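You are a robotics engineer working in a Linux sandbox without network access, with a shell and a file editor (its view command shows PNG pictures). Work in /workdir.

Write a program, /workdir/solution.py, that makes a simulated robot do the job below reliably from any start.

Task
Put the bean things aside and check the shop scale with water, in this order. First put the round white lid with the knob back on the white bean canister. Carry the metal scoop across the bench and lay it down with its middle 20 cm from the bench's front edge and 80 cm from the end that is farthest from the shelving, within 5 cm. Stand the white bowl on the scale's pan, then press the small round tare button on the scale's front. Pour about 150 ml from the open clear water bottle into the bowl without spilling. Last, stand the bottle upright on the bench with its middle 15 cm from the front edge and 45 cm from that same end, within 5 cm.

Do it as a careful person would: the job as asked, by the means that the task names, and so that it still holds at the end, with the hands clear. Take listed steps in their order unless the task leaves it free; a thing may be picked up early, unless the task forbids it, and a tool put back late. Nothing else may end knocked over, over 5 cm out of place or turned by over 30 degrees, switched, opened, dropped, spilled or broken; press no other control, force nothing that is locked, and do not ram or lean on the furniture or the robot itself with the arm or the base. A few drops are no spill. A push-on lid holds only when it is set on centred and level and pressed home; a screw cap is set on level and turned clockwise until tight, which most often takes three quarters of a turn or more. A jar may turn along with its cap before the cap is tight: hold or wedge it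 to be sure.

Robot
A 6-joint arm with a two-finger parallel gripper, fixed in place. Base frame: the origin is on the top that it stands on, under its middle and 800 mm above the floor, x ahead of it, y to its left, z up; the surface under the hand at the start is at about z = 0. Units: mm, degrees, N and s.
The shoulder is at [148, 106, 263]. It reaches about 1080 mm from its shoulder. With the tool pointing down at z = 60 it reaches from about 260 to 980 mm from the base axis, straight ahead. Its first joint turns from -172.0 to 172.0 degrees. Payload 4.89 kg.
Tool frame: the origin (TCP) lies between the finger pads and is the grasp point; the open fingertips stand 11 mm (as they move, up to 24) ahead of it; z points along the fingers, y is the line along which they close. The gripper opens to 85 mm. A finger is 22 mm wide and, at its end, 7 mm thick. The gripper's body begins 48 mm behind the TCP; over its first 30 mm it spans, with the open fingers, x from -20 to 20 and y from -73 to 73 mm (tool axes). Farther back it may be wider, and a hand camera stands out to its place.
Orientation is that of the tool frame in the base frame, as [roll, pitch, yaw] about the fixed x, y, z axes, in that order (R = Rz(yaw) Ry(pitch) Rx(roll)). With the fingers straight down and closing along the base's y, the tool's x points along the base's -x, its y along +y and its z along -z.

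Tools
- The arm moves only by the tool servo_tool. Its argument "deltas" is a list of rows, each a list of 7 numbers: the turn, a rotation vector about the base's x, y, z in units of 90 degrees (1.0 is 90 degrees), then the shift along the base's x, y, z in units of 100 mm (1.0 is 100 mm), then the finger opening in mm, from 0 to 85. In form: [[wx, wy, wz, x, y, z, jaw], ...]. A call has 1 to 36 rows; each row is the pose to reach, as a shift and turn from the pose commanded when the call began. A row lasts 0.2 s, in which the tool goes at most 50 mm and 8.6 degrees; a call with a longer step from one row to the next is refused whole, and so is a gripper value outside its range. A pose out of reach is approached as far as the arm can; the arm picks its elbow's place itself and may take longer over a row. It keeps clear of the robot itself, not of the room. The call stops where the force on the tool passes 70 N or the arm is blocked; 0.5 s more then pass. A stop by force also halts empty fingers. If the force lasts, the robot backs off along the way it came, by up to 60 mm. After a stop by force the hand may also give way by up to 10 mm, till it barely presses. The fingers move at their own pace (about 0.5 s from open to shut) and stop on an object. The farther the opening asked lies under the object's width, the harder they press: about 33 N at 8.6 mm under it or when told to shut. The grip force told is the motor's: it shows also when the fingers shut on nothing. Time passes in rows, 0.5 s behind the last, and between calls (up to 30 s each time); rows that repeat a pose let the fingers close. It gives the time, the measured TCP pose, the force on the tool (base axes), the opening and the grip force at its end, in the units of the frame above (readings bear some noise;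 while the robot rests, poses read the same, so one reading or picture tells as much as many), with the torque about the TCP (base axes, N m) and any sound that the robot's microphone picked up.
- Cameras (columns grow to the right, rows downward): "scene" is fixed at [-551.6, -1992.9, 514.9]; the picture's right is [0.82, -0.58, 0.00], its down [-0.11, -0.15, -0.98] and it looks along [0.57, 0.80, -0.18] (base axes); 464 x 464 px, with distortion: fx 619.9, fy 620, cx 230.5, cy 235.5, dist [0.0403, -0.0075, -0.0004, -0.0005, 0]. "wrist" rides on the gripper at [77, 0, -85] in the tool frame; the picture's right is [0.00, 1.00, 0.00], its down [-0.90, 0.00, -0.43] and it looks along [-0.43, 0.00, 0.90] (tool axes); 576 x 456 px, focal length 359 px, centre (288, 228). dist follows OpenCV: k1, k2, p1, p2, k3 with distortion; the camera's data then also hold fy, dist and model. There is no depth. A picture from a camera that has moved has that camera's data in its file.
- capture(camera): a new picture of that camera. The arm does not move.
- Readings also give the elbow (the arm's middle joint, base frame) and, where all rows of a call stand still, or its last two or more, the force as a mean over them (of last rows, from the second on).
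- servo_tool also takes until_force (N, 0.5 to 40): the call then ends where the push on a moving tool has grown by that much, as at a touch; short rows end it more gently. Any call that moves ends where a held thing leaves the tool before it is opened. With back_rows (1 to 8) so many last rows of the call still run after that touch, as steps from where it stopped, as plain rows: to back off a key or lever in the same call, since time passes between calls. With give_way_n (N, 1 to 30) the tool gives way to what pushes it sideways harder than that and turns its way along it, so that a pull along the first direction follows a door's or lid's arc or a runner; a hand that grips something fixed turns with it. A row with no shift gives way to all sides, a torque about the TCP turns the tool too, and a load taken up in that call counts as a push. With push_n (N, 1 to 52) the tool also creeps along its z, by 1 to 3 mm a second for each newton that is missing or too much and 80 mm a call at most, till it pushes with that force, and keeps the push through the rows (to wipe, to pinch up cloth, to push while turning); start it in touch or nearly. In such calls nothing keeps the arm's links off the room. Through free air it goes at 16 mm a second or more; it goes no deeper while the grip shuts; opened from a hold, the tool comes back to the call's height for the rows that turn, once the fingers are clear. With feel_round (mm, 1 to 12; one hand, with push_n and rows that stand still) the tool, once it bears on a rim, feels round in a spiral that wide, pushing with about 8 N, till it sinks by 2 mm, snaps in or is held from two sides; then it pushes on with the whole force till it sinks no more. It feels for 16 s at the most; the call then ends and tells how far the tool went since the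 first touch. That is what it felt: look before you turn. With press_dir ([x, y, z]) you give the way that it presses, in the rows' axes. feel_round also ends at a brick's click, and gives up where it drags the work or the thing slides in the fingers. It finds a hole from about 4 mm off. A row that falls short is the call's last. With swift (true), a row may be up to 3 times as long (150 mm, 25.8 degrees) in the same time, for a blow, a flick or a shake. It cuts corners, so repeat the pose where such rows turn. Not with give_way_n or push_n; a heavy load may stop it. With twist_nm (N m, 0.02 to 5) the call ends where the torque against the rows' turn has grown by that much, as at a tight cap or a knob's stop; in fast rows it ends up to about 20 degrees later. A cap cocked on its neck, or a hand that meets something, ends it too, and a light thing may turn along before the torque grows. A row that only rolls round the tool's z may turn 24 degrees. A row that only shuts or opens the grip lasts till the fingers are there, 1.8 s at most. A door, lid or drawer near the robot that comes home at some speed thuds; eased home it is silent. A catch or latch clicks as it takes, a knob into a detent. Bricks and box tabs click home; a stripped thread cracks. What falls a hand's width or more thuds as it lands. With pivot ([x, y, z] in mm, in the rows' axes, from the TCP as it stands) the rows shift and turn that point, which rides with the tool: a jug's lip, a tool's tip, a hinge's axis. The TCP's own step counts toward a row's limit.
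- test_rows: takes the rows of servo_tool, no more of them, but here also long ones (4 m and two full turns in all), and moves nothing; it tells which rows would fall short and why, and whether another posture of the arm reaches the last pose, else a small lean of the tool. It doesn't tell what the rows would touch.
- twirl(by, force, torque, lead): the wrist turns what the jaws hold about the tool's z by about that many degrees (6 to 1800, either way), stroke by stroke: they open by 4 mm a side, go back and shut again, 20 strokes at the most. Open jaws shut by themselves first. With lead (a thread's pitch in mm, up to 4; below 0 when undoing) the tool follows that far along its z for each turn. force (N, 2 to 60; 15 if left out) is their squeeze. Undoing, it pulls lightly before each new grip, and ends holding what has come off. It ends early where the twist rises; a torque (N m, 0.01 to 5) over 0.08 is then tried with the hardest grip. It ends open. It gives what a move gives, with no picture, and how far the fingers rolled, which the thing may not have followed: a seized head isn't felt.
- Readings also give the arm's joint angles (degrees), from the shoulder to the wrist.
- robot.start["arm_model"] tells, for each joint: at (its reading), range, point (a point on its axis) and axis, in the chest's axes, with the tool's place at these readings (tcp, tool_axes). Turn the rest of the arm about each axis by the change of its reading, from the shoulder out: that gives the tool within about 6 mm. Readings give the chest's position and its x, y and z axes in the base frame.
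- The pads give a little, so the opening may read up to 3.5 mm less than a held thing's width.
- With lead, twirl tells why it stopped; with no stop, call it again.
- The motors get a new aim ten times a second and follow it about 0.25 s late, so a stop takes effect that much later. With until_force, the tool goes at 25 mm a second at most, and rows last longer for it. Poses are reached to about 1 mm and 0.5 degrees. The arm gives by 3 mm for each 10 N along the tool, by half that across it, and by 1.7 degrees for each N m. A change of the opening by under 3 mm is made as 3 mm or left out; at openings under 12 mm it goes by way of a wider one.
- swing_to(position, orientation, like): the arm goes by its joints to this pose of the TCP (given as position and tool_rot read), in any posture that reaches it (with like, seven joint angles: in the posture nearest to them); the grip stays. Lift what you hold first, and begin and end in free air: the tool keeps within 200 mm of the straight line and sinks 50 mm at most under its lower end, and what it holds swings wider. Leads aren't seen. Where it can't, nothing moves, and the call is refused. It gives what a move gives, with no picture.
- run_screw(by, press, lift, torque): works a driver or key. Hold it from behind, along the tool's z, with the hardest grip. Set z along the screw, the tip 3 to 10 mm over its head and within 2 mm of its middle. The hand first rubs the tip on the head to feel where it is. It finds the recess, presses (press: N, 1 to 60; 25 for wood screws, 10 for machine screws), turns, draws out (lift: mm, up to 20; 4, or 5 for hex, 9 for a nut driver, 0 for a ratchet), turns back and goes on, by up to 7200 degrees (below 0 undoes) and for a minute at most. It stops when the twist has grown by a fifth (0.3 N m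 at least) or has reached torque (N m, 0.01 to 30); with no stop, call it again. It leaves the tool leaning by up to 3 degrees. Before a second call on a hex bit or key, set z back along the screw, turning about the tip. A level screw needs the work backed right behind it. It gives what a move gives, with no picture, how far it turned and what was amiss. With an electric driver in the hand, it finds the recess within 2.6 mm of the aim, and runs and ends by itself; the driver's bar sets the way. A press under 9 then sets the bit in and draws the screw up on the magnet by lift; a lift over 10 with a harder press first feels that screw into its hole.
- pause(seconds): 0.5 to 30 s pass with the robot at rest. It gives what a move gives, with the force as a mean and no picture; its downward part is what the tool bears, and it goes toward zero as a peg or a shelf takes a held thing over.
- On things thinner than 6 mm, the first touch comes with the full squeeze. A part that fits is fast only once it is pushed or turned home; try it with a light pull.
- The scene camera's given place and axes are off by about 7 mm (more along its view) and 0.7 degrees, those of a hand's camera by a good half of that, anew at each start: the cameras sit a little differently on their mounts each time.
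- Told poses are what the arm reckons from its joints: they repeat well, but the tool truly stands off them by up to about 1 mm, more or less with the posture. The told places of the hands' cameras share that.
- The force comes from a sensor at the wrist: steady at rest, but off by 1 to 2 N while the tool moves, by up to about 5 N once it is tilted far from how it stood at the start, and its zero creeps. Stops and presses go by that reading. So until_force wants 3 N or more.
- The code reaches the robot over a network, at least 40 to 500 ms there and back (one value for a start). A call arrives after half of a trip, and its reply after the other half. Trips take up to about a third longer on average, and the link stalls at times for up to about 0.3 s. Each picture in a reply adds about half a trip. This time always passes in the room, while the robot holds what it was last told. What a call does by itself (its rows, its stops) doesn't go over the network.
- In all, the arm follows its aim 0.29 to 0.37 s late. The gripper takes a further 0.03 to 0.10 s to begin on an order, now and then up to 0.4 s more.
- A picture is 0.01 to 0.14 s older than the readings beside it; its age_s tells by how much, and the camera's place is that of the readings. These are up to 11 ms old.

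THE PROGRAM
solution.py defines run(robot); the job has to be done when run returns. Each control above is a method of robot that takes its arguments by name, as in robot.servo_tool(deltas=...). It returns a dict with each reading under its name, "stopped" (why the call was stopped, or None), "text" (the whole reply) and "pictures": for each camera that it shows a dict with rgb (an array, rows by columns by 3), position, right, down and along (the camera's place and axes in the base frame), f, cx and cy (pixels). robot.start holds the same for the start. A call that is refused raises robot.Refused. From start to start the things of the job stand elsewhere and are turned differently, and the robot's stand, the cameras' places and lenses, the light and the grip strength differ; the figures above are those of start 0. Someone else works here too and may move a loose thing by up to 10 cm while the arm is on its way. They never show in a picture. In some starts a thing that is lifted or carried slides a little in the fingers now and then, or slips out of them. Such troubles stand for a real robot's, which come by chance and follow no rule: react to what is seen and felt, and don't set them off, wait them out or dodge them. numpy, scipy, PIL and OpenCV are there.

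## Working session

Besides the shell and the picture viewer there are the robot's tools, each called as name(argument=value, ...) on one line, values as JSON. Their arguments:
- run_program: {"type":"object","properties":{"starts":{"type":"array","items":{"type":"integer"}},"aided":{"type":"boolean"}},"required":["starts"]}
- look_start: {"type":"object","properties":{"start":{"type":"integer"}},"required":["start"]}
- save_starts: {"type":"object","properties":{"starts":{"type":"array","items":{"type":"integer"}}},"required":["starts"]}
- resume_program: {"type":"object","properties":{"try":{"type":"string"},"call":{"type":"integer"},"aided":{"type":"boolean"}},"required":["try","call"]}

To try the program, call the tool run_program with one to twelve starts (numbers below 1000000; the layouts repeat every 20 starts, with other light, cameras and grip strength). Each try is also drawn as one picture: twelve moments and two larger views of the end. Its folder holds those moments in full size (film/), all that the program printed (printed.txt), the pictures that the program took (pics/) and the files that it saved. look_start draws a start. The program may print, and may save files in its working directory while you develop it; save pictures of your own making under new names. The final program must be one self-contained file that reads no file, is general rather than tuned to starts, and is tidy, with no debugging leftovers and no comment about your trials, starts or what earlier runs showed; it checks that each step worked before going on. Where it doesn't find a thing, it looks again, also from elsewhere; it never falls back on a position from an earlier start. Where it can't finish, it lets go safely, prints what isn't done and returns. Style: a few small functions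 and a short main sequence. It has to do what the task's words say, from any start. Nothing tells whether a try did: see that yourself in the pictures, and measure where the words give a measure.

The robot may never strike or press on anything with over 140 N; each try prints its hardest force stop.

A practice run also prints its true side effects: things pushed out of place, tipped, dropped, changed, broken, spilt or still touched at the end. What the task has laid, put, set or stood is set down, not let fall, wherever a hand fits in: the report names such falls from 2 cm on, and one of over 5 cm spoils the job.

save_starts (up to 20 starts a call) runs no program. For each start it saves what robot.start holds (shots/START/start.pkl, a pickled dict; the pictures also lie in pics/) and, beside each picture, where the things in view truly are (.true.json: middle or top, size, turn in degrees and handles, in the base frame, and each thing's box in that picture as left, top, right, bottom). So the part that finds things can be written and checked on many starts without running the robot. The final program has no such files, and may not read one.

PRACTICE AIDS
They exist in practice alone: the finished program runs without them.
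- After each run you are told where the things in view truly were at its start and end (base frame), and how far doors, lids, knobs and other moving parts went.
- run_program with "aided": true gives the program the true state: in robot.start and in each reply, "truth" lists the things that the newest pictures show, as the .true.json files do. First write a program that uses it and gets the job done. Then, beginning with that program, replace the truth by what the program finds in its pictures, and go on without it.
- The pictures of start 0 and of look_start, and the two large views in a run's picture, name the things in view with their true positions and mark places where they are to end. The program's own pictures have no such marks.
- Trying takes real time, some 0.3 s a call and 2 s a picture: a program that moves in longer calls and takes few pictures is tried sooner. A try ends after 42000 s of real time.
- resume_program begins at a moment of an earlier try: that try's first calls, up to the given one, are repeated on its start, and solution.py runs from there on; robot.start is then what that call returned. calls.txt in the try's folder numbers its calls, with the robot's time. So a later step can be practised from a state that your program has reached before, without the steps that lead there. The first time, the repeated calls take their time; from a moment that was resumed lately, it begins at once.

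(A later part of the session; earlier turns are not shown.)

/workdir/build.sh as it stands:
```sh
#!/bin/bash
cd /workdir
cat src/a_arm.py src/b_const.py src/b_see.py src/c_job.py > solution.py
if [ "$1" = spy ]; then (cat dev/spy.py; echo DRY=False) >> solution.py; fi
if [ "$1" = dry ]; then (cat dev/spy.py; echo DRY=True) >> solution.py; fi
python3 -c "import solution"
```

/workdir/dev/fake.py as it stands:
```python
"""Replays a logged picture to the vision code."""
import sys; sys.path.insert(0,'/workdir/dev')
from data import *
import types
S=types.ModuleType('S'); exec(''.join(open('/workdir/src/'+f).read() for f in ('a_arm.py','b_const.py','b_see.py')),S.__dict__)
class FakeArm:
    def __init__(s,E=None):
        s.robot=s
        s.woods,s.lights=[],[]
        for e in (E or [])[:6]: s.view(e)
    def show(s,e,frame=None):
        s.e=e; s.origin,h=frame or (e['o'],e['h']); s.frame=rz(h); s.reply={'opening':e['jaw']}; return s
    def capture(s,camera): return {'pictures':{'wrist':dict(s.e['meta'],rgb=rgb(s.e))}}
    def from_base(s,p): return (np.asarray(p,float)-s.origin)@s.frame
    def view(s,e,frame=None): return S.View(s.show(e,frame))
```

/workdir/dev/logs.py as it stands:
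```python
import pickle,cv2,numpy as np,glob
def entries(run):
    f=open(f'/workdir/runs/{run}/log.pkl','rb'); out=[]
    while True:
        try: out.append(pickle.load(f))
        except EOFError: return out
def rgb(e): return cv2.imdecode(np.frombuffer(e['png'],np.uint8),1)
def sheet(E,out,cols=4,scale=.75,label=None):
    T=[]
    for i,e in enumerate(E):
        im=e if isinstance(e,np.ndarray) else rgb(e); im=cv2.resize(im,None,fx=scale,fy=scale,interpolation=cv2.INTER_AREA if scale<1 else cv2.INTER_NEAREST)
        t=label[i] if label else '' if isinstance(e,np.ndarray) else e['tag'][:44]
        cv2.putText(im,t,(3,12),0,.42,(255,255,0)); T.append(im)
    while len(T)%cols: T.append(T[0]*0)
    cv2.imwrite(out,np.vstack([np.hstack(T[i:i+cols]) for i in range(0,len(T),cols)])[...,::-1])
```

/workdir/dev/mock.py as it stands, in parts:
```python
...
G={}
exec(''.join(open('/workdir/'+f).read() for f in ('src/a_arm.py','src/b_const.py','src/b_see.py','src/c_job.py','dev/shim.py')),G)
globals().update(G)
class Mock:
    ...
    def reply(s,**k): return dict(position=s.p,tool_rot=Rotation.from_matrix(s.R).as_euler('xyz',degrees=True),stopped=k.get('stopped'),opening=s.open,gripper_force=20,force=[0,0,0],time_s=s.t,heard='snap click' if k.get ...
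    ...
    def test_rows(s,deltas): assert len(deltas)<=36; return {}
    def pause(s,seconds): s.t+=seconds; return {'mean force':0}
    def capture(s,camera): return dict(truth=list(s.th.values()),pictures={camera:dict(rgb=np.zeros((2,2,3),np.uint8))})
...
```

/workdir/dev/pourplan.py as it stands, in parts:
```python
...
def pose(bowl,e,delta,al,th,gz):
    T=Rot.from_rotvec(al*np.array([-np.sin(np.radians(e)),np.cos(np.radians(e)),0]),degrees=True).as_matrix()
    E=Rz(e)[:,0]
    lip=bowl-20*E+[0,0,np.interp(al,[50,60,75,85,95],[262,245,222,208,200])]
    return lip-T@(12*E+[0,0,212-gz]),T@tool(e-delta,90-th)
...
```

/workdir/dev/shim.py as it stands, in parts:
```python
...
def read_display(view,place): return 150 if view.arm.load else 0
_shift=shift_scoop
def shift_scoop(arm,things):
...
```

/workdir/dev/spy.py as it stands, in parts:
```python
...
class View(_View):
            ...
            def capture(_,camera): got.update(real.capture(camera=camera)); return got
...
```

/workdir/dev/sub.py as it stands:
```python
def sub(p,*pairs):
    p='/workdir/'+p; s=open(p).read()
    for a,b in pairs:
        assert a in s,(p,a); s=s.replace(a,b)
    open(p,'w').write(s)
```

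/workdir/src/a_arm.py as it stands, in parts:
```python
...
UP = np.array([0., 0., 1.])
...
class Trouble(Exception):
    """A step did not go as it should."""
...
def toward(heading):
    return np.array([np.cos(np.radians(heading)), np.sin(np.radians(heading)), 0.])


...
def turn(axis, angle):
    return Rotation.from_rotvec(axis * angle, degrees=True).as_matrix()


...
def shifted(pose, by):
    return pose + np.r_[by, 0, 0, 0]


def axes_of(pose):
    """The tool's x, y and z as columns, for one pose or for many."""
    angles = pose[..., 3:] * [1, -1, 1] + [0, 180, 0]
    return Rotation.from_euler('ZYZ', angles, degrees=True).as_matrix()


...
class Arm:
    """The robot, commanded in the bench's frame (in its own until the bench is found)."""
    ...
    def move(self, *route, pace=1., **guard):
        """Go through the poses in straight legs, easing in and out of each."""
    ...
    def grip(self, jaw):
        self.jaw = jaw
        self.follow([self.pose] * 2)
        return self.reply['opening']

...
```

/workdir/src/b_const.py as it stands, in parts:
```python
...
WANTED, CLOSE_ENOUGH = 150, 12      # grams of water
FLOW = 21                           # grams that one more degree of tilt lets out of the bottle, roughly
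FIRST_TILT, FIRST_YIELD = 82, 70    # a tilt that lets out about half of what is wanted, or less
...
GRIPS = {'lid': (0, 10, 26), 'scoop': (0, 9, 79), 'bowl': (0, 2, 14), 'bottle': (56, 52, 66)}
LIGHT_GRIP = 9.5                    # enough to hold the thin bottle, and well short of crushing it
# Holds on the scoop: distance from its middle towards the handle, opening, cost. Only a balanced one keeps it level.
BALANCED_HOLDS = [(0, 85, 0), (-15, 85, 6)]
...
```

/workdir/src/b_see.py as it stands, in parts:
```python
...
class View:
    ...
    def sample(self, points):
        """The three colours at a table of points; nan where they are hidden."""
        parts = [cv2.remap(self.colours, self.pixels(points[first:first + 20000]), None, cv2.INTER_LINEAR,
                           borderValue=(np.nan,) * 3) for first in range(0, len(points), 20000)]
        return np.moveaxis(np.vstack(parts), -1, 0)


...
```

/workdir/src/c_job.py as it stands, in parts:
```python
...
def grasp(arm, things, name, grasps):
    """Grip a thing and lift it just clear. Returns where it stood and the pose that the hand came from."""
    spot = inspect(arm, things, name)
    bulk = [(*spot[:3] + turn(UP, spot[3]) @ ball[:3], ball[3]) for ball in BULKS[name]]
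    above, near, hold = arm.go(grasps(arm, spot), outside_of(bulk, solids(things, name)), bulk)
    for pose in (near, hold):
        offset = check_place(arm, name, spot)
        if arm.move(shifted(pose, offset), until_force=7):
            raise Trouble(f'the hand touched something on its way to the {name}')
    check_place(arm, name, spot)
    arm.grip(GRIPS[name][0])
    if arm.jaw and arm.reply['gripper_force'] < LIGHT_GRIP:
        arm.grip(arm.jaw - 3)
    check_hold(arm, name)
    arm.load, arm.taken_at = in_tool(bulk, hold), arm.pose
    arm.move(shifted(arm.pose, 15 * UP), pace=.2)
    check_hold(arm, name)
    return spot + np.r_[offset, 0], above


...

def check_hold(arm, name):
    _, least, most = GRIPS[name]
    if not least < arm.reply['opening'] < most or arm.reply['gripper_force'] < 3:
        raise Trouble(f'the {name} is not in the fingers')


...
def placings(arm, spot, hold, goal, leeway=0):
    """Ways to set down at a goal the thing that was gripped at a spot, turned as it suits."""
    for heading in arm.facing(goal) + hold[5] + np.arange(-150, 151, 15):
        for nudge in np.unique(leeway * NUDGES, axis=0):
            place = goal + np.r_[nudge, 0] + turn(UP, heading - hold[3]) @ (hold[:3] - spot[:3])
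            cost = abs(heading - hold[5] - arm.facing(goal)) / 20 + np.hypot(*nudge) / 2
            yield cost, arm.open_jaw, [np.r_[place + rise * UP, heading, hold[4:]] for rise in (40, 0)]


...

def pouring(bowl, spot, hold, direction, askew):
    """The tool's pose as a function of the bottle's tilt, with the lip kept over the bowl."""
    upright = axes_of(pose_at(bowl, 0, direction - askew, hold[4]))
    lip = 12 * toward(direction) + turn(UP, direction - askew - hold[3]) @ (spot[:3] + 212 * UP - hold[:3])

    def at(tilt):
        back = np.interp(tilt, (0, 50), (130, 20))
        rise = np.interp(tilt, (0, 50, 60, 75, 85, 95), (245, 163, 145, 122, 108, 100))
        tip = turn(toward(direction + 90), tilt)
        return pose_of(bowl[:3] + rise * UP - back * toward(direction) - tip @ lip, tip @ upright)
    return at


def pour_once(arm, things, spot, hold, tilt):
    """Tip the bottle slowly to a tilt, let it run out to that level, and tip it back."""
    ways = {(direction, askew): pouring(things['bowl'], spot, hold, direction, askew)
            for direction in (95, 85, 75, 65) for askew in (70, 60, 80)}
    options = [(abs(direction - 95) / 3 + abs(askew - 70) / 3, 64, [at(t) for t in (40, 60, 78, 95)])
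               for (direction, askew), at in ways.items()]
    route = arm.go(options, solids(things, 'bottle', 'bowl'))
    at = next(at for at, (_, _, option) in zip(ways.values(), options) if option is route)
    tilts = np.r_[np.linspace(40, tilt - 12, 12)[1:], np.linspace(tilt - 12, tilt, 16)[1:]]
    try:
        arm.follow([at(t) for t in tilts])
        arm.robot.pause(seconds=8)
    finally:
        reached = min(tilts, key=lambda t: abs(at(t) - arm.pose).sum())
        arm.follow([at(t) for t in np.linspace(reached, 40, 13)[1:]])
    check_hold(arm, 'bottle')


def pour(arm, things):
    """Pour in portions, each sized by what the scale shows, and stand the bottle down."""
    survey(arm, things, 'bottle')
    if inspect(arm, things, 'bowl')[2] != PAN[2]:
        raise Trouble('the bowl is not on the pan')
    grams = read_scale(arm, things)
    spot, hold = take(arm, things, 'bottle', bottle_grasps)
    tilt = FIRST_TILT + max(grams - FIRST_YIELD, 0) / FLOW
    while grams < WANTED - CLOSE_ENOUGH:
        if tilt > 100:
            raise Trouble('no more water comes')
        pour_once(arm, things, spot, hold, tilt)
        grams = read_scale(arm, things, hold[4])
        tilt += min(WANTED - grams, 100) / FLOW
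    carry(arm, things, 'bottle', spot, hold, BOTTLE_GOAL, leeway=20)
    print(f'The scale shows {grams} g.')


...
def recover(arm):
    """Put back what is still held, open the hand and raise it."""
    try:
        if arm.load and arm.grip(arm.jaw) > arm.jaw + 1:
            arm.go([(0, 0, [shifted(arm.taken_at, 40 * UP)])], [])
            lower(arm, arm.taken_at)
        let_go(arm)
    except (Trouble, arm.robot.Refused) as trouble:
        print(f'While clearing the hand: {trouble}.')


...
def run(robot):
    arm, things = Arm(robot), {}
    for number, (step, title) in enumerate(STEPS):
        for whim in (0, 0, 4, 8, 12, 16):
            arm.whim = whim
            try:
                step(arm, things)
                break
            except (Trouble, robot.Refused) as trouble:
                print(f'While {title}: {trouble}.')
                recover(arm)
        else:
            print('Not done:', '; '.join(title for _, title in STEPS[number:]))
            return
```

resume_program(try="036_start90442", call=134, aided=true)

```text
start 90442: the program ran to its end; ended at 246 s after 27 calls; force stops 0; side effects: water is still touched; picture: runs/037_start90442/film.png
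truly, at the start (base frame, mm): bean canister middle [471.0, -287.0, 60.0], turned 22.0 degrees; flour scoop middle [384.0, -726.0, 21.0], turned 87.0 degrees; packing bench top top [302.0, -221.0, 0.0], turned -45.0 degrees; cereal bowl middle [629.0, -375.0, 34.0], turned -45.0 degrees; shop scale pan top [895.0, -491.0, 105.0], turned -45.0 degrees; shop scale tare button middle [822.0, -649.0, 64.0], slid to -0.0 (shut 0.0, open 2.0); water bottle middle [260.0, -583.0, 107.0], turned -82.0 degrees; rubber stamp middle [474.0, -502.0, 39.0], turned -45.0 degrees; lid middle [177.0, -177.0, 7.0], turned -45.0 degrees; ink pad middle [573.0, -587.0, 8.0], turned -45.0 degrees
truly, at the end (base frame, mm): bean canister middle [471.0, -287.0, 60.0], turned 22.0 degrees; flour scoop middle [144.0, -361.0, 21.0], turned 120.0 degrees; packing bench top top [302.0, -221.0, 0.0], turned -45.0 degrees; cereal bowl middle [878.0, -487.0, 139.0], turned -71.0 degrees; shop scale tare button middle [822.0, -649.0, 64.0], slid to -0.0 (shut 0.0, open 2.0); water bottle middle [258.0, -587.0, 287.0], turned -87.0 degrees; rubber stamp middle [474.0, -502.0, 39.0], turned -45.0 degrees; lid middle [471.0, -287.0, 128.0], turned -58.0 degrees; ink pad middle [573.0, -587.0, 8.0], turned -45.0 degrees
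truly, parts that move: shop scale tare button slides from 0 (shut) to 2 (open) mm: -0 at the start, -0 to 1.9 on the way, -0 at the end; price checker switch turns from -7 (shut) to 7 (open) degrees: -7 at the start, -7 to -7 on the way, -7 at the end; left packing bench drawer slides from 0 (shut) to 620 (open) mm: 0 at the start, 0 to 0 on the way, 0 at the end; right packing bench drawer slides from 0 (shut) to 620 (open) mm: 0 at the start, 0 to 0 on the way, 0 at the end; top steel chest drawer slides from 0 (shut) to 455 (open) mm: 0 at the start, 0 to 0 on the way, 0 at the end
start 207.3 98 [-1. -7.  9.] 0 58.5 12.1
up 209.4 142 [ -1.  -9. -35.] 0 57.7 11.4
up 210.8 188 [ -2. -10. -36.] 0 57.7 11.8
up 212.4 234 [ -1.  -9. -36.] 0 57.7 11.9
up 213.8 278 [ -2.  -9. -36.] 0 57.7 11.6
up 215.3 323 [ -2.  -9. -35.] 0 57.7 11.6
wait 222.0 323 [ -2.  -9. -35.] 0 57.7 11.6
wait 228.6 323 [ -2.  -9. -35.] 0 57.7 11.4
side 231.5 323 [ -1.  -9. -36.] 0 57.7 11.8
side 234.3 323 [ -2.  -9. -36.] 0 57.7 11.8
side 237.2 323 [ -2.  -9. -36.] 0 57.7 11.2
side 240.0 323 [ -1. -10. -36.] 1 57.7 11.8
side 242.9 323 [ -1.  -9. -36.] 0 57.7 11.8
side 245.7 323 [ -2. -10. -36.] 0 57.7 11.5
```

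```bash
cd /workdir && cat src/a_arm.py src/b_const.py > solution.py && cat >> solution.py <<'EOF'

def run(robot):
    arm=Arm(robot); arm.jaw=53
    def show(tag):
        t=robot.capture(camera='wrist').get('truth',[])
        for x in t:
            if 'bottle' in x['name']: print(tag,arm.reply['time_s'],round(arm.reply['position'][2]),np.round(np.array(x['centre'])-arm.reply['position']),x.get('tilt'),arm.reply['opening'],arm.reply['gripper_force'],arm.reply['force'],arm.sounds)
    arm.grip(49); show('start')
    for k in range(7):
        arm.move(shifted(arm.pose,12*UP),pace=.2); show('up')
EOF
```

```text
(no output)
```

resume_program(try="036_start90442", call=134, aided=true)

```text
start 90442: the program ran to its end; ended at 217 s after 16 calls; force stops 0; side effects: water is still touched; picture: runs/038_start90442/film.png
truly, at the start (base frame, mm): bean canister middle [471.0, -287.0, 60.0], turned 22.0 degrees; flour scoop middle [384.0, -726.0, 21.0], turned 87.0 degrees; packing bench top top [302.0, -221.0, 0.0], turned -45.0 degrees; cereal bowl middle [629.0, -375.0, 34.0], turned -45.0 degrees; shop scale pan top [895.0, -491.0, 105.0], turned -45.0 degrees; shop scale tare button middle [822.0, -649.0, 64.0], slid to -0.0 (shut 0.0, open 2.0); water bottle middle [260.0, -583.0, 107.0], turned -82.0 degrees; rubber stamp middle [474.0, -502.0, 39.0], turned -45.0 degrees; lid middle [177.0, -177.0, 7.0], turned -45.0 degrees; ink pad middle [573.0, -587.0, 8.0], turned -45.0 degrees
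truly, at the end (base frame, mm): bean canister middle [471.0, -287.0, 60.0], turned 22.0 degrees; flour scoop middle [144.0, -361.0, 21.0], turned 120.0 degrees; packing bench top top [302.0, -221.0, 0.0], turned -45.0 degrees; cereal bowl middle [878.0, -487.0, 139.0], turned -71.0 degrees; shop scale tare button middle [822.0, -649.0, 64.0], slid to -0.0 (shut 0.0, open 2.0); water bottle middle [258.0, -587.0, 165.0], turned -86.0 degrees; ink pad middle [573.0, -587.0, 8.0], turned -45.0 degrees; lid middle [471.0, -287.0, 128.0], turned -58.0 degrees; right packing bench drawer middle [496.0, -534.0, -128.0], slid to 0.0 (shut 0.0, open 620.0); lid middle [177.0, -177.0, 7.0], turned -45.0 degrees
truly, parts that move: shop scale tare button slides from 0 (shut) to 2 (open) mm: -0 at the start, -0 to -0 on the way, -0 at the end; right packing bench drawer slides from 0 (shut) to 620 (open) mm: 0 at the start, 0 to 0 on the way, 0 at the end
start 208.4 98 [-1. -7.  9.] 0 57.1 17.2 [-1.7, -0.5, 2.5] 
up 209.7 109 [-1. -7.  9.] 0 57.1 17.9 [-2.7, -0.9, -3.1] 
up 210.9 123 [ -1.  -8. -16.] 1 58.8 0.9 [-2.2, -0.8, 0.9] 
up 212.2 132 [ -2.  -9. -16.] 1 56.8 16.3 [-2.3, -1.1, -3.5] 
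up 213.4 147 [ -1.  -8. -17.] 1 56.8 16.7 [-2.6, -1.3, -2.8] 
up 214.7 157 [ -1.  -9. -16.] 1 56.8 16.2 [-2.0, -0.4, -3.2] 
up 215.9 170 [ -1.  -8. -16.] 1 56.8 16.2 [-2.4, -1.2, -3.2] 
up 217.2 182 [ -2.  -9. -16.] 1 56.8 16.3 [-2.0, -1.4, -3.4]
```

```bash
cd /workdir && python3 - <<'EOF'
import sys; sys.path.insert(0,'dev')
from sub import sub
sub('src/c_job.py',
('''def pouring(bowl, spot, hold, direction, askew):''','''def check_slide(arm, spot, hold):
    """The foot of the held bottle is clear; if the label's green shows in its place, it has slid down."""
    foot = np.array([[spot[:3] - 32 * toward(hold[3] + angle) + z * UP for angle in range(-20, 21, 5)]
                     for z in range(40)])
    _, pink, _ = View(arm).sample(arm.pose[:3] + (foot - hold[:3]) @ axes_of(hold) @ axes_of(arm.pose).T)
    if np.sum(np.all(pink < -.5, axis=1)) > 1:
        raise Trouble('the bottle has slid in the fingers')


def pouring(bowl, spot, hold, direction, askew):'''),
('''    tilts = np.r_[np.linspace(40, tilt - 12, 12)[1:]''','''    check_slide(arm, spot, hold)
    tilts = np.r_[np.linspace(40, tilt - 12, 12)[1:]'''),
("for rise in (40, 0)]","for rise in (FEEL_FROM, 0)]"),
("[shifted(arm.taken_at, 40 * UP)]","[shifted(arm.taken_at, FEEL_FROM * UP)]"))
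sub('src/b_const.py',("# Holds on the scoop","FEEL_FROM = 60                      # a load is lowered by feel from this height, as it may have slid down\n# Holds on the scoop"))
EOF
cat > dev/t_slide.py <<'EOF'
import sys; sys.path.insert(0,'/workdir/dev')
from fake import *
from logs import entries
import glob
out=[]
for f in sorted(glob.glob('/workdir/runs/0[23]*/log.pkl')):
    r=f.split('/')[-2]; E=entries(r)
    for e in E: e['o'],e['h']=e['origin'],e['heading']
    if len(E)<20: continue
    A=FakeArm(E); res=[]
    for e in E:
        if e['tag'].startswith('read_scale') and 50<e['jaw']<66:
            p=e['pose']; base=p[:3]+(6 if p[4]>60 else 10)*S.toward(p[3])-98*S.UP
            foot=np.array([[base-32*S.toward(p[3]+a)+z*S.UP for a in range(-20,21,5)] for z in range(90)])
            pink=A.view(e).sample(foot)[1].max(axis=1); g=np.where(pink<-.5)[0]
            res.append(f'{g[0] if len(g) else None}x{len(g)}({np.nanmin(pink):.1f},{np.nanmin(pink[:40]):.1f})')
    out.append(r[2:3]+r[9:]+':'+' '.join(res[::max(1,len(res)-1)]))
print(' | '.join(out))
EOF
python3 dev/t_slide.py
```

```text
1240:Nonex0(-0.3,0.1) Nonex0(-0.3,0.1) | 1243:58x1(-0.6,0.1) 57x2(-0.6,0.1) | 1245:Nonex0(-0.3,0.1) Nonex0(-0.3,0.1) | 1251:Nonex0(-0.4,0.1) Nonex0(-0.5,0.1) | 1252: | 1257:56x2(-0.9,0.1) 46x2(-1.0,0.1) | 2262:Nonex0(-0.4,0.1) Nonex0(-0.3,0.1) | 2264:Nonex0(-0.3,0.1) Nonex0(-0.3,0.1) | 2268:64x3(-0.7,0.1) 64x3(-0.8,0.1) | 2270:Nonex0(-0.4,0.1) 61x5(-0.9,0.1) | 2272:Nonex0(-0.3,0.1) 57x3(-0.8,0.1) | 2273:Nonex0(-0.4,0.1) Nonex0(-0.4,0.1) | 2274:Nonex0(-0.3,0.1) Nonex0(-0.3,0.1) | 2276:Nonex0(-0.4,0.1) 63x3(-0.5,0.1) | 2278:Nonex0(-0.4,0.1) Nonex0(-0.3,0.1) | 2279:Nonex0(-0.3,0.1) Nonex0(-0.3,0.1) | 81408:Nonex0(-0.5,0.1) | 82213:62x2(-0.7,0.1) | 8301:Nonex0(-0.3,0.1) | 8306:Nonex0(-0.2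,0.1) | 8307:Nonex0(-0.3,0.1) | 8309:Nonex0(-0.3,0.1) | 8315:Nonex0(-0.4,0.1) | 833316:Nonex0(-0.3,0.1) | 85002:56x3(-1.0,0.1) | 87719: | 89104:Nonex0(-0.5,0.1) | 329:Nonex0(-0.3,0.1) | 3310:Nonex0(-0.3,0.1) | 3500024:Nonex0(-0.3,0.1) | 3500032:58x3(-0.6,0.1) | 3500070:61x6(-0.8,0.1) | 37719:Nonex0(-0.3,0.1) | 62213:Nonex0(-0.4,0.1) | 625726:Nonex0(-0.3,0.1) | 629:Nonex0(-0.3,0.1) | 6500032: | 6500070:68x2(-0.5,0.1) | 667105:Nonex0(-0.3,0.1) | 688047:Nonex0(-0.4,0.1) | 690442:24x1(-0.8,-0.8)
```

```bash
cd /workdir && sed -i 's/pink=A.view(e).sample(foot)\[1\].max(axis=1); g=np.where(pink<-.5)\[0\]/pink=A.view(e).sample(foot)[1].max(axis=1); g=np.where(pink<-.12)[0]/; s/({np.nanmin(pink):.1f},{np.nanmin(pink\[:40\]):.1f})//' dev/t_slide.py && python3 dev/t_slide.py
```

```text
1240:60x4 60x3 | 1243:58x17 57x17 | 1245:63x14 62x15 | 1251:62x4 63x3 | 1252: | 1257:55x4 45x3 | 2262:62x11 67x11 | 2264:63x3 63x3 | 2268:64x3 64x3 | 2270:62x13 61x10 | 2272:62x4 57x3 | 2273:62x3 63x3 | 2274:62x14 62x14 | 2276:63x3 63x3 | 2278:63x4 63x4 | 2279:62x3 62x3 | 81408:62x3 | 82213:61x3 | 8301:64x3 | 8306:62x3 | 8307:64x3 | 8309:61x4 | 8315:64x3 | 833316:60x3 | 85002:56x3 | 87719: | 89104:57x4 | 329:63x3 | 3310:64x13 | 3500024:62x4 | 3500032:58x3 | 3500070:61x12 | 37719:61x3 | 62213:64x3 | 625726:62x1 | 629:64x3 | 6500032: | 6500070:62x13 | 667105:62x11 | 688047:62x4 | 690442:24x2
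```

```bash
cd /workdir && python3 - <<'EOF'
import sys; sys.path.insert(0,'dev')
from sub import sub
sub('src/c_job.py',("range(-20, 21, 5)]","range(-15, 16, 5)]"),("if np.sum(np.all(pink < -.5, axis=1)) > 1:","if np.all(pink < -.12, axis=1).any():"))
sub('dev/shim.py',("_shift=shift_scoop","def check_slide(*a): pass\n_shift=shift_scoop"))
EOF
(python3 dev/mock.py 0 1 2 3 4 5 6 7 8 9 > /tmp/n1.txt &); python3 dev/mock.py 10 11 12 13 14 15 16 17 18 19 > /tmp/n2.txt; sleep 3; cat /tmp/n1.txt /tmp/n2.txt | grep -c "shows 150"; grep -c While /tmp/n1.txt /tmp/n2.txt
sed -n 56,70p runs/034_start25726/calls.txt | tr '\n' ';'
./build.sh dry; cat >> solution.py <<'EOF'
STEPS=[STEPS[0],STEPS[2]]
EOF
```

```text
20
/tmp/n1.txt:0
/tmp/n2.txt:0
56 87.5 s servo_tool;57 87.8 s capture;58 90.8 s servo_tool;59 91.1 s capture;60 92.5 s servo_tool;61 96.2 s servo_tool;62 96.5 s test_rows;63 101.8 s servo_tool;64 102.1 s capture;65 103.5 s test_rows;66 106.8 s servo_tool;67 107.1 s capture;68 108.6 s test_rows;69 111.7 s servo_tool;70 112.0 s capture;
```

resume_program(try="034_start25726", call=68, aided=true)

```text
start 25726: the program ran to its end; ended at 301 s after 97 calls; force stops 0; side effects: none; picture: runs/039_start25726/film.png
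truly, at the start (base frame, mm): bean canister middle [436.0, -288.0, 60.0], turned 97.0 degrees; flour scoop middle [516.0, -881.0, 21.0], turned -108.0 degrees; packing bench top top [267.0, -256.0, 0.0], turned -45.0 degrees; cereal bowl middle [594.0, -410.0, 34.0], turned -45.0 degrees; shop scale pan top [859.0, -527.0, 105.0], turned -45.0 degrees; shop scale tare button middle [786.0, -685.0, 64.0], slid to -0.0 (shut 0.0, open 2.0); water bottle middle [199.0, -582.0, 107.0], turned 93.0 degrees; lid middle [141.0, -212.0, 7.0], turned -45.0 degrees
truly, at the end (base frame, mm): bean canister middle [436.0, -288.0, 60.0], turned 97.0 degrees; flour scoop middle [128.0, -400.0, 21.0], turned -111.0 degrees; packing bench top top [267.0, -256.0, 0.0], turned -45.0 degrees; cereal bowl middle [594.0, -410.0, 34.0], turned -45.0 degrees; shop scale pan top [859.0, -527.0, 105.0], turned -45.0 degrees; shop scale tare button middle [786.0, -685.0, 64.0], slid to -0.0 (shut 0.0, open 2.0); water bottle middle [199.0, -582.0, 107.0], turned 93.0 degrees; lid middle [141.0, -212.0, 7.0], turned -45.0 degrees; lid middle [436.0, -288.0, 128.0], turned -52.0 degrees
truly, parts that move: shop scale tare button slides from 0 (shut) to 2 (open) mm: -0 at the start, -0 to -0 on the way, -0 at the end; price checker switch turns from -7 (shut) to 7 (open) degrees: -7 at the start, -7 to -7 on the way, -7 at the end; left packing bench drawer slides from 0 (shut) to 620 (open) mm: 0 at the start, 0 to 0 on the way, 0 at the end; right packing bench drawer slides from 0 (shut) to 620 (open) mm: 0 at the start, 0 to 0 on the way, 0 at the end; top steel chest drawer slides from 0 (shut) to 455 (open) mm: 0 at the start, 0 to 0 on the way, 0 at the end
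SHIFT sco0.09/7 While carrying the scoop across: the scoop seems to have moved.
SHIFT sco0.09/7 sco0.02/10 touch 0.3
sco0.13/11 [scoop lean 30 open 73.2 30.6 N (4, -9)] touch 0.5
```

```bash
cd /workdir && python3 - <<'EOF'
import sys; sys.path.insert(0,'dev')
from sub import sub
sub('src/c_job.py',("for whim in (0, 0, 4, 8, 12, 16):","for whim in (0, 0, 3, 6, 9, 12, 15, 18):"))
EOF
./build.sh spy
```

```text
(no output)
```

run_program(starts=[90442,257], aided=true)

```text
start 90442: the program ran to its end; ended at 361 s after 199 calls; force stops 0; side effects: none; picture: runs/040_start90442/film.png
truly, at the start (base frame, mm): bean canister middle [471.0, -287.0, 60.0], turned 22.0 degrees; flour scoop middle [384.0, -726.0, 21.0], turned 87.0 degrees; packing bench top top [302.0, -221.0, 0.0], turned -45.0 degrees; cereal bowl middle [629.0, -375.0, 34.0], turned -45.0 degrees; shop scale pan top [895.0, -491.0, 105.0], turned -45.0 degrees; shop scale tare button middle [822.0, -649.0, 64.0], slid to -0.0 (shut 0.0, open 2.0); water bottle middle [260.0, -583.0, 107.0], turned -82.0 degrees; rubber stamp middle [474.0, -502.0, 39.0], turned -45.0 degrees; lid middle [177.0, -177.0, 7.0], turned -45.0 degrees; ink pad middle [573.0, -587.0, 8.0], turned -45.0 degrees
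truly, at the end (base frame, mm): bean canister middle [471.0, -287.0, 60.0], turned 22.0 degrees; flour scoop middle [147.0, -360.0, 21.0], turned 104.0 degrees; packing bench top top [302.0, -221.0, 0.0], turned -45.0 degrees; cereal bowl middle [881.0, -487.0, 139.0], turned -87.0 degrees; shop scale tare button middle [822.0, -649.0, 64.0], slid to -0.0 (shut 0.0, open 2.0); water bottle middle [367.0, -654.0, 107.0], turned -50.0 degrees; rubber stamp middle [474.0, -502.0, 39.0], turned -45.0 degrees; ink pad middle [573.0, -587.0, 8.0], turned -45.0 degrees; lid middle [471.0, -287.0, 128.0], turned -57.0 degrees
truly, parts that move: shop scale tare button slides from 0 (shut) to 2 (open) mm: -0 at the start, -0 to 1.7 on the way, -0 at the end; price checker switch turns from -7 (shut) to 7 (open) degrees: -7 at the start, -7 to -7 on the way, -7 at the end; left packing bench drawer slides from 0 (shut) to 620 (open) mm: 0 at the start, 0 to 0 on the way, 0 at the end; right packing bench drawer slides from 0 (shut) to 620 (open) mm: 0 at the start, 0 to 0 on the way, 0 at the end; top steel chest drawer slides from 0 (shut) to 455 (open) mm: 0 at the start, 0 to 0 on the way, 0 at the end
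lid0.48/2 lid0.34/2 lid0.20/3 inhand [ 4.   5.  -6.8] 0.57 touch 8.5
While carrying the scoop across: stopped in row 6: the held thing left the tool; the commanded pose is now the measured one.
[scoop lean 0 open 72.8 19.7 N (0, -8)] touch -0.2
bow0.68/2 bow0.68/6 bow0.60/7 [bowl lean 18 open 5.6 18.6 N (3, -47)] touch 6.1
0 g 0 g tilt 82.0 jaw 58.5 11.7 35 g tilt 86.8 jaw 57.7 10.2 120 g tilt 88.2 jaw 57.7 10.1 145 g touch 17.0
The scale shows 145 g.

start 257: the program ran to its end; ended at 389 s after 187 calls; force stops 0; side effects: none; picture: runs/040_start257/film.png
truly, at the start (base frame, mm): bean canister middle [478.0, -198.0, 60.0], turned 38.0 degrees; flour scoop middle [483.0, -830.0, 21.0], turned 174.0 degrees; packing bench top top [302.0, -221.0, 0.0], turned -45.0 degrees; cereal bowl middle [629.0, -375.0, 34.0], turned -45.0 degrees; shop scale pan top [895.0, -491.0, 105.0], turned -45.0 degrees; shop scale tare button middle [822.0, -649.0, 64.0], slid to -0.0 (shut 0.0, open 2.0); water bottle middle [345.0, -500.0, 107.0], turned 125.0 degrees; rubber stamp middle [474.0, -502.0, 39.0], turned -45.0 degrees; ink pad middle [573.0, -587.0, 8.0], turned -45.0 degrees; price checker switch middle [630.0, -109.0, 284.0], turned to -7.0 degrees (shut -7.0, open 7.0)
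truly, at the end (base frame, mm): bean canister middle [478.0, -198.0, 60.0], turned 38.0 degrees; flour scoop middle [151.0, -378.0, 21.0], turned 118.0 degrees; packing bench top top [302.0, -221.0, 0.0], turned -45.0 degrees; cereal bowl middle [880.0, -489.0, 139.0], turned 42.0 degrees; water bottle middle [377.0, -677.0, 107.0], turned 41.0 degrees; rubber stamp middle [474.0, -502.0, 39.0], turned -45.0 degrees; ink pad middle [573.0, -587.0, 8.0], turned -45.0 degrees
truly, parts that move: shop scale tare button slides from 0 (shut) to 2 (open) mm: -0 at the start, -0 to 0.9 on the way, -0 at the end; price checker switch turns from -7 (shut) to 7 (open) degrees: -7 at the start, -7 to -7 on the way, -7 at the end; left packing bench drawer slides from 0 (shut) to 620 (open) mm: 0 at the start, 0 to 0 on the way, 0 at the end; right packing bench drawer slides from 0 (shut) to 620 (open) mm: 0 at the start, 0 to 0 on the way, 0 at the end; top steel chest drawer slides from 0 (shut) to 455 (open) mm: 0 at the start, 0 to 0 on the way, 0 at the end
inhand [ 0.  -1.  -1.5] 0.67 touch -0.3
[scoop lean 10 open 71.6 26.7 N (3, -6)] touch -3.3
bow0.16/5 While standing the bowl on the scale: the bowl seems to have moved.
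[bowl lean 18 open 4.4 26.5 N (2, -43)] touch 4.6
0 g 0 g tilt 82.0 jaw 58.0 9.5 55 g tilt 86.5 jaw 58.0 7.2 100 g tilt 88.9 jaw 58.0 7.3 150 g touch 41.6
The scale shows 150 g.
```

```bash
cd /workdir && python3 - <<'EOF'
import sys; sys.path.insert(0,'dev')
from fake import *
from logs import *
L=[]
for r in ('040_start257','040_start90442'):
    E=entries(r)
    for e in E[-8:-1]:
        b=[t for t in e['truth'] if 'bottle' in t['name']]
        if b:
            c=(np.array(b[0]['centre'])-e['origin'])@S.turn(S.UP,e['heading']); rel=(c-e['pose'][:3])@S.axes_of(e['pose'])@S.axes_of(np.array([0,0,0,0,63,0.])).T
            print(r,e['tag'][:22],e['time'],np.round(rel),b[0].get('tilt'))
    L+=[e for e in E if e['tag'].startswith('check_slide')]+[E[-2]]
sheet(L,'dev/s.png',4,.55)
EOF
```

```text
040_start257 glance:bottle<check_pl 267.3 [ 8. -1.  9.] 0
040_start257 check_slide<pour_once< 282.4 [9. 1. 7.] 40
040_start257 read_scale<read_scale< 307.4 [13.  0. -3.] 8
040_start257 check_slide<pour_once< 314.0 [14.  1. -9.] 37
040_start257 read_scale<read_scale< 338.8 [ 13.   0. -10.] 9
040_start257 check_slide<pour_once< 345.4 [13.  1. -9.] 37
040_start257 read_scale<read_scale< 370.2 [ 17.   0. -20.] 13
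040_start90442 glance:bottle<check_pl 238.8 [6. 1. 9.] 0
040_start90442 check_slide<pour_once< 259.6 [7. 0. 3.] 39
040_start90442 read_scale<read_scale< 283.2 [8. 1. 1.] 6
040_start90442 check_slide<pour_once< 289.3 [8. 0. 2.] 38
040_start90442 read_scale<read_scale< 312.9 [8. 1. 1.] 6
040_start90442 check_slide<pour_once< 319.0 [ 7.  0. -0.] 37
040_start90442 read_scale<read_scale< 342.8 [ 8.  1. -0.] 8
```

View /workdir/dev/s.png

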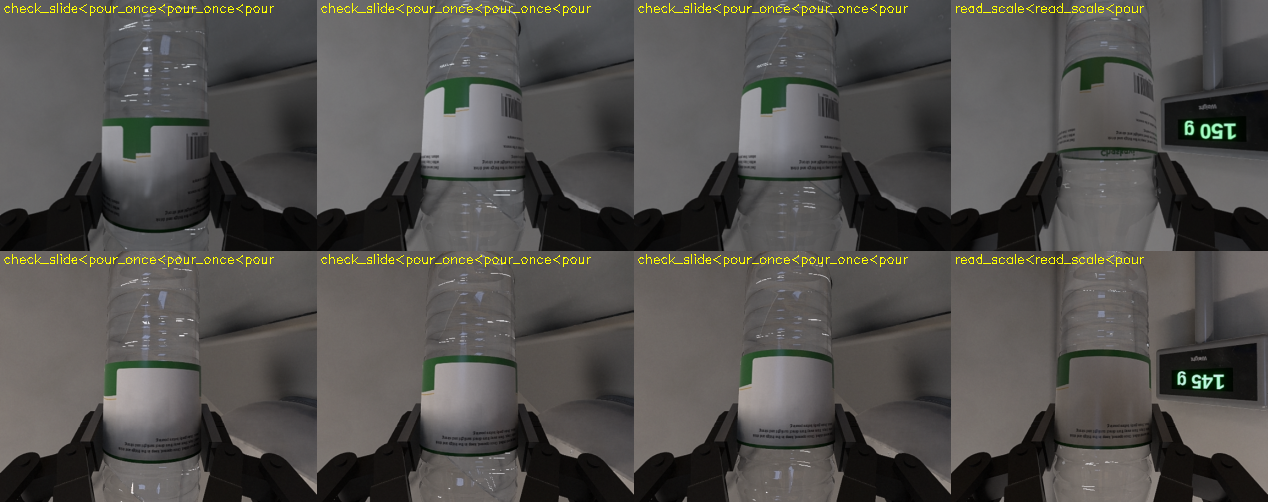

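```bash
cd /workdir && grep -h -o "tilt 82.0 jaw [0-9.]* [0-9.]* [0-9]* g" runs/02[1-7]*/printed.txt runs/040*/printed.txt | awk '{print $6}' | sort -n | tr '\n' ' '; echo; grep -h -o "tilt [0-9.]* jaw [0-9.]* [0-9.]*" runs/0[234]*/printed.txt | awk '{print $5}' | sort -n | tr '\n' ' '
python3 - <<'EOF'
import sys; sys.path.insert(0,'dev')
from sub import sub
sub('src/c_job.py',
("""    if arm.jaw and arm.reply['gripper_force'] < LIGHT_GRIP:
        arm.grip(arm.jaw - 3)
""","""    firm_up(arm)
"""),
('''def check_hold(arm, name):''','''def firm_up(arm):
    """Close a little further if the squeeze is too light, and stays so."""
    if arm.jaw and max(arm.reply['gripper_force'], arm.robot.pause(seconds=1)['gripper_force']) < LIGHT_GRIP:
        arm.grip(arm.jaw - 3)


def check_hold(arm, name):'''),
("""    check_slide(arm, spot, hold)
    tilts""","""    check_slide(arm, spot, hold)
    firm_up(arm)
    tilts"""),
("for z in range(40)])","for z in range(47)])"),
("tilt = FIRST_TILT + max(grams - FIRST_YIELD, 0) / FLOW","tilt = FIRST_TILT + min(grams, WANTED - FIRST_YIELD) / FLOW"))
sub('src/b_const.py',("LIGHT_GRIP = 9.5 ","LIGHT_GRIP = 10  "))
sub('dev/mock.py',("return {'mean force':0}","return {'mean force':0,'gripper_force':20}"))
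EOF
./build.sh spy; python3 dev/mock.py 3
```

```text
35 55 55 65 65 65 65 70 70 70 75 80 80 80 80 80 80 
5.3 5.6 5.7 5.8 6.0 6.6 6.7 6.9 7.2 7.3 7.3 7.3 8.0 8.0 8.1 8.2 8.9 9.0 9.0 9.0 9.1 9.1 9.1 9.2 9.2 9.3 9.4 9.4 9.5 9.6 10.0 10.0 10.1 10.1 10.1 10.2 10.3 10.3 10.5 10.6 10.7 10.8 10.9 11.1 11.3 11.3 11.5 11.5 11.6 11.7 11.8 11.8 11.8 12.2 12.6 13.2 13.3 14.5 14.6 15.2 15.3 15.6 16.1 3 lid 50 0 32 0 | sco 85 0 18 0 | bow 40 74 75 18 | bot 85 6 28 63 | The scale shows 150 g. T 204 72 2.0
```

run_program(starts=[257,232,110,270], aided=true)

```text
start 257: the program ran to its end; ended at 417 s after 202 calls; force stops 0; side effects: none; picture: runs/041_start257/film.png
truly, at the start (base frame, mm): bean canister middle [478.0, -198.0, 60.0], turned 38.0 degrees; flour scoop middle [483.0, -830.0, 21.0], turned 174.0 degrees; packing bench top top [302.0, -221.0, 0.0], turned -45.0 degrees; cereal bowl middle [629.0, -375.0, 34.0], turned -45.0 degrees; shop scale pan top [895.0, -491.0, 105.0], turned -45.0 degrees; shop scale tare button middle [822.0, -649.0, 64.0], slid to -0.0 (shut 0.0, open 2.0); water bottle middle [345.0, -500.0, 107.0], turned 125.0 degrees; rubber stamp middle [474.0, -502.0, 39.0], turned -45.0 degrees; ink pad middle [573.0, -587.0, 8.0], turned -45.0 degrees; price checker switch middle [630.0, -109.0, 284.0], turned to -7.0 degrees (shut -7.0, open 7.0)
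truly, at the end (base frame, mm): bean canister middle [478.0, -198.0, 60.0], turned 38.0 degrees; flour scoop middle [157.0, -377.0, 21.0], turned 58.0 degrees; packing bench top top [302.0, -221.0, 0.0], turned -45.0 degrees; cereal bowl middle [879.0, -489.0, 139.0], turned -56.0 degrees; water bottle middle [370.0, -660.0, 107.0], turned 40.0 degrees; rubber stamp middle [474.0, -502.0, 39.0], turned -45.0 degrees; ink pad middle [573.0, -587.0, 8.0], turned -45.0 degrees
truly, parts that move: shop scale tare button slides from 0 (shut) to 2 (open) mm: -0 at the start, -0 to 0.9 on the way, -0 at the end; price checker switch turns from -7 (shut) to 7 (open) degrees: -7 at the start, -7 to -7 on the way, -7 at the end; left packing bench drawer slides from 0 (shut) to 620 (open) mm: 0 at the start, 0 to 0 on the way, 0 at the end; right packing bench drawer slides from 0 (shut) to 620 (open) mm: 0 at the start, 0 to 0 on the way, 0 at the end; top steel chest drawer slides from 0 (shut) to 455 (open) mm: 0 at the start, 0 to 0 on the way, 0 at the end
inhand [-0.5 -0.5  0. ] 0.7 touch 13.4
While carrying the scoop across: stopped in row 6: the held thing left the tool; the commanded pose is now the measured one.
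[scoop lean 20 open 72.8 29.3 N (20, -8)] touch -2.3
[bowl lean 18 open 4.8 27.0 N (0, -39)] touch 1.5
0 g 0 g tilt 82.0 jaw 56.4 14.9 80 g tilt 85.3 jaw 56.4 13.8 115 g tilt 87.0 jaw 56.0 13.2 155 g touch 8.9
The scale shows 155 g.

start 232: the program ran to its end; ended at 319 s after 178 calls; force stops 0; side effects: none; picture: runs/041_start232/film.png
truly, at the start (base frame, mm): bean canister middle [501.0, -225.0, 60.0], turned -163.0 degrees; flour scoop middle [366.0, -724.0, 21.0], turned 147.0 degrees; packing bench top top [302.0, -221.0, 0.0], turned -45.0 degrees; cereal bowl middle [629.0, -375.0, 34.0], turned -45.0 degrees; shop scale pan top [894.0, -491.0, 105.0], turned -45.0 degrees; shop scale tare button middle [821.0, -650.0, 64.0], slid to -0.0 (shut 0.0, open 2.0); water bottle middle [395.0, -433.0, 107.0], turned 74.0 degrees; price checker switch middle [630.0, -109.0, 284.0], turned to -7.0 degrees (shut -7.0, open 7.0); rubber stamp middle [474.0, -502.0, 39.0], turned -45.0 degrees; lid middle [334.0, -108.0, 22.0], turned -45.0 degrees; lid middle [177.0, -177.0, 7.0], turned -45.0 degrees; lid middle [764.0, -255.0, 59.0], turned 45.0 degrees; ink pad middle [573.0, -587.0, 8.0], turned -45.0 degrees
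truly, at the end (base frame, mm): bean canister middle [501.0, -225.0, 60.0], turned -163.0 degrees; flour scoop middle [153.0, -363.0, 21.0], turned 104.0 degrees; packing bench top top [302.0, -221.0, 0.0], turned -45.0 degrees; cereal bowl middle [878.0, -486.0, 139.0], turned -56.0 degrees; shop scale tare button middle [821.0, -650.0, 64.0], slid to -0.0 (shut 0.0, open 2.0); water bottle middle [362.0, -646.0, 107.0], turned -15.0 degrees; rubber stamp middle [474.0, -502.0, 39.0], turned -45.0 degrees; ink pad middle [573.0, -587.0, 8.0], turned -45.0 degrees
truly, parts that move: shop scale tare button slides from 0 (shut) to 2 (open) mm: -0 at the start, -0 to 1.4 on the way, -0 at the end; price checker switch turns from -7 (shut) to 7 (open) degrees: -7 at the start, -7 to -7 on the way, -7 at the end; left packing bench drawer slides from 0 (shut) to 620 (open) mm: 0 at the start, 0 to 0 on the way, 0 at the end; right packing bench drawer slides from 0 (shut) to 620 (open) mm: 0 at the start, 0 to 0 on the way, 0 at the end; top steel chest drawer slides from 0 (shut) to 455 (open) mm: 0 at the start, 0 to 0 on the way, 0 at the end
inhand [ 0.  -0.5 -0.8] 0.78 touch 0.2
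sco0.01/9 While carrying the scoop across: the scoop seems to have moved.
[scoop lean 0 open 72.9 37.4 N (20, -8)] touch 0.2
[bowl lean 18 open 3.2 33.8 N (1, -39)] touch 0.9
0 g 0 g tilt 82.0 jaw 58.3 9.3 75 g tilt 85.6 jaw 55.9 12.3 145 g touch 1.5
The scale shows 145 g.

start 110: the program ran to its end; ended at 346 s after 182 calls; force stops 0; side effects: none; picture: runs/041_start110/film.png
truly, at the start (base frame, mm): bean canister middle [180.0, 371.0, 60.0], turned 45.0 degrees; flour scoop middle [783.0, 510.0, 21.0], turned -47.0 degrees; packing bench top top [186.0, 267.0, 0.0], turned 45.0 degrees; cereal bowl middle [303.0, 544.0, 34.0], turned -147.0 degrees; shop scale pan top [456.0, 859.0, 105.0], turned 45.0 degrees; shop scale tare button middle [614.0, 786.0, 64.0], slid to -0.0 (shut 0.0, open 2.0); water bottle middle [415.0, 315.0, 107.0], turned 33.0 degrees; price checker switch middle [74.0, 595.0, 284.0], turned to -7.0 degrees (shut -7.0, open 7.0); plastic bag middle [-78.0, 432.0, 12.0], its own corners [[96.0, 510.0, 20.0], [-25.0, 614.0, 24.0], [-260.0, 316.0, 11.0], [-173.0, 232.0, 18.0]], 68% lying open; lid middle [73.0, 299.0, 22.0], turned 45.0 degrees; lid middle [219.0, 728.0, 59.0], turned 135.0 degrees; food box middle [219.0, 728.0, 30.0], turned 135.0 degrees
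truly, at the end (base frame, mm): bean canister middle [179.0, 371.0, 60.0], turned 45.0 degrees; flour scoop middle [329.0, 128.0, 21.0], turned 25.0 degrees; packing bench top top [186.0, 267.0, 0.0], turned 45.0 degrees; cereal bowl middle [452.0, 846.0, 139.0], turned -147.0 degrees; shop scale tare button middle [614.0, 786.0, 64.0], slid to -0.0 (shut 0.0, open 2.0); water bottle middle [616.0, 337.0, 107.0], turned -46.0 degrees; rubber stamp middle [467.0, 438.0, 39.0], turned 45.0 degrees; ink pad middle [552.0, 537.0, 8.0], turned 45.0 degrees
truly, parts that move: shop scale tare button slides from 0 (shut) to 2 (open) mm: -0 at the start, -0 to 1.3 on the way, -0 at the end; price checker switch turns from -7 (shut) to 7 (open) degrees: -7 at the start, -7 to -7 on the way, -7 at the end; left packing bench drawer slides from 0 (shut) to 620 (open) mm: 0 at the start, 0 to 0 on the way, 0 at the end; right packing bench drawer slides from 0 (shut) to 620 (open) mm: 0 at the start, 0 to 0 on the way, 0 at the end; top steel chest drawer slides from 0 (shut) to 455 (open) mm: 0 at the start, 0 to 0 on the way, 0 at the end
inhand [-3.  -2.   1.5] 0.71 touch 5.2
touch 7.2
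touch 13.2
[scoop lean 0 open 72.0 23.7 N (4, -6)] touch -1.9
[bowl lean 18 open 4.5 23.3 N (1, -39)] touch 0.4
0 g 0 g tilt 82.0 jaw 57.9 12.1 75 g tilt 85.6 jaw 57.6 10.2 145 g touch 2.9
The scale shows 145 g.

start 270: the program ran to its end; ended at 366 s after 180 calls; force stops 0; side effects: none; picture: runs/041_start270/film.png
truly, at the start (base frame, mm): bean canister middle [180.0, 371.0, 60.0], turned 45.0 degrees; flour scoop middle [783.0, 510.0, 21.0], turned -47.0 degrees; packing bench top top [186.0, 267.0, 0.0], turned 45.0 degrees; cereal bowl middle [303.0, 544.0, 34.0], turned -148.0 degrees; shop scale pan top [456.0, 859.0, 105.0], turned 45.0 degrees; shop scale tare button middle [614.0, 786.0, 64.0], slid to -0.0 (shut 0.0, open 2.0); water bottle middle [415.0, 315.0, 107.0], turned 33.0 degrees; price checker switch middle [74.0, 595.0, 284.0], turned to -7.0 degrees (shut -7.0, open 7.0); lid middle [219.0, 728.0, 59.0], turned 135.0 degrees; rubber stamp middle [467.0, 438.0, 39.0], turned 45.0 degrees; food box middle [219.0, 728.0, 30.0], turned 135.0 degrees
truly, at the end (base frame, mm): bean canister middle [180.0, 371.0, 60.0], turned 45.0 degrees; flour scoop middle [324.0, 115.0, 21.0], turned 22.0 degrees; packing bench top top [186.0, 267.0, 0.0], turned 45.0 degrees; cereal bowl middle [451.0, 841.0, 139.0], turned -147.0 degrees; shop scale tare button middle [614.0, 786.0, 64.0], slid to -0.0 (shut 0.0, open 2.0); water bottle middle [613.0, 327.0, 107.0], turned -50.0 degrees; rubber stamp middle [467.0, 438.0, 39.0], turned 45.0 degrees; ink pad middle [552.0, 537.0, 8.0], turned 45.0 degrees
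truly, parts that move: shop scale tare button slides from 0 (shut) to 2 (open) mm: -0 at the start, -0 to 1.3 on the way, -0 at the end; price checker switch turns from -7 (shut) to 7 (open) degrees: -7 at the start, -7 to -7 on the way, -7 at the end; left packing bench drawer slides from 0 (shut) to 620 (open) mm: 0 at the start, 0 to 0 on the way, 0 at the end; right packing bench drawer slides from 0 (shut) to 620 (open) mm: 0 at the start, 0 to 0 on the way, 0 at the end; top steel chest drawer slides from 0 (shut) to 455 (open) mm: 0 at the start, 0 to 0 on the way, 0 at the end
inhand [-2.  -1.   0.8] 0.73 touch 1.3
[scoop lean 0 open 71.6 24.2 N (4, -9)] touch -0.6
[bowl lean 18 open 4.4 22.7 N (1, -40)] touch 0.5
0 g 0 g tilt 82.0 jaw 58.0 13.3 80 g tilt 85.3 jaw 58.0 13.3 135 g tilt 86.0 jaw 58.0 12.8 150 g touch 0.3
The scale shows 150 g.
```

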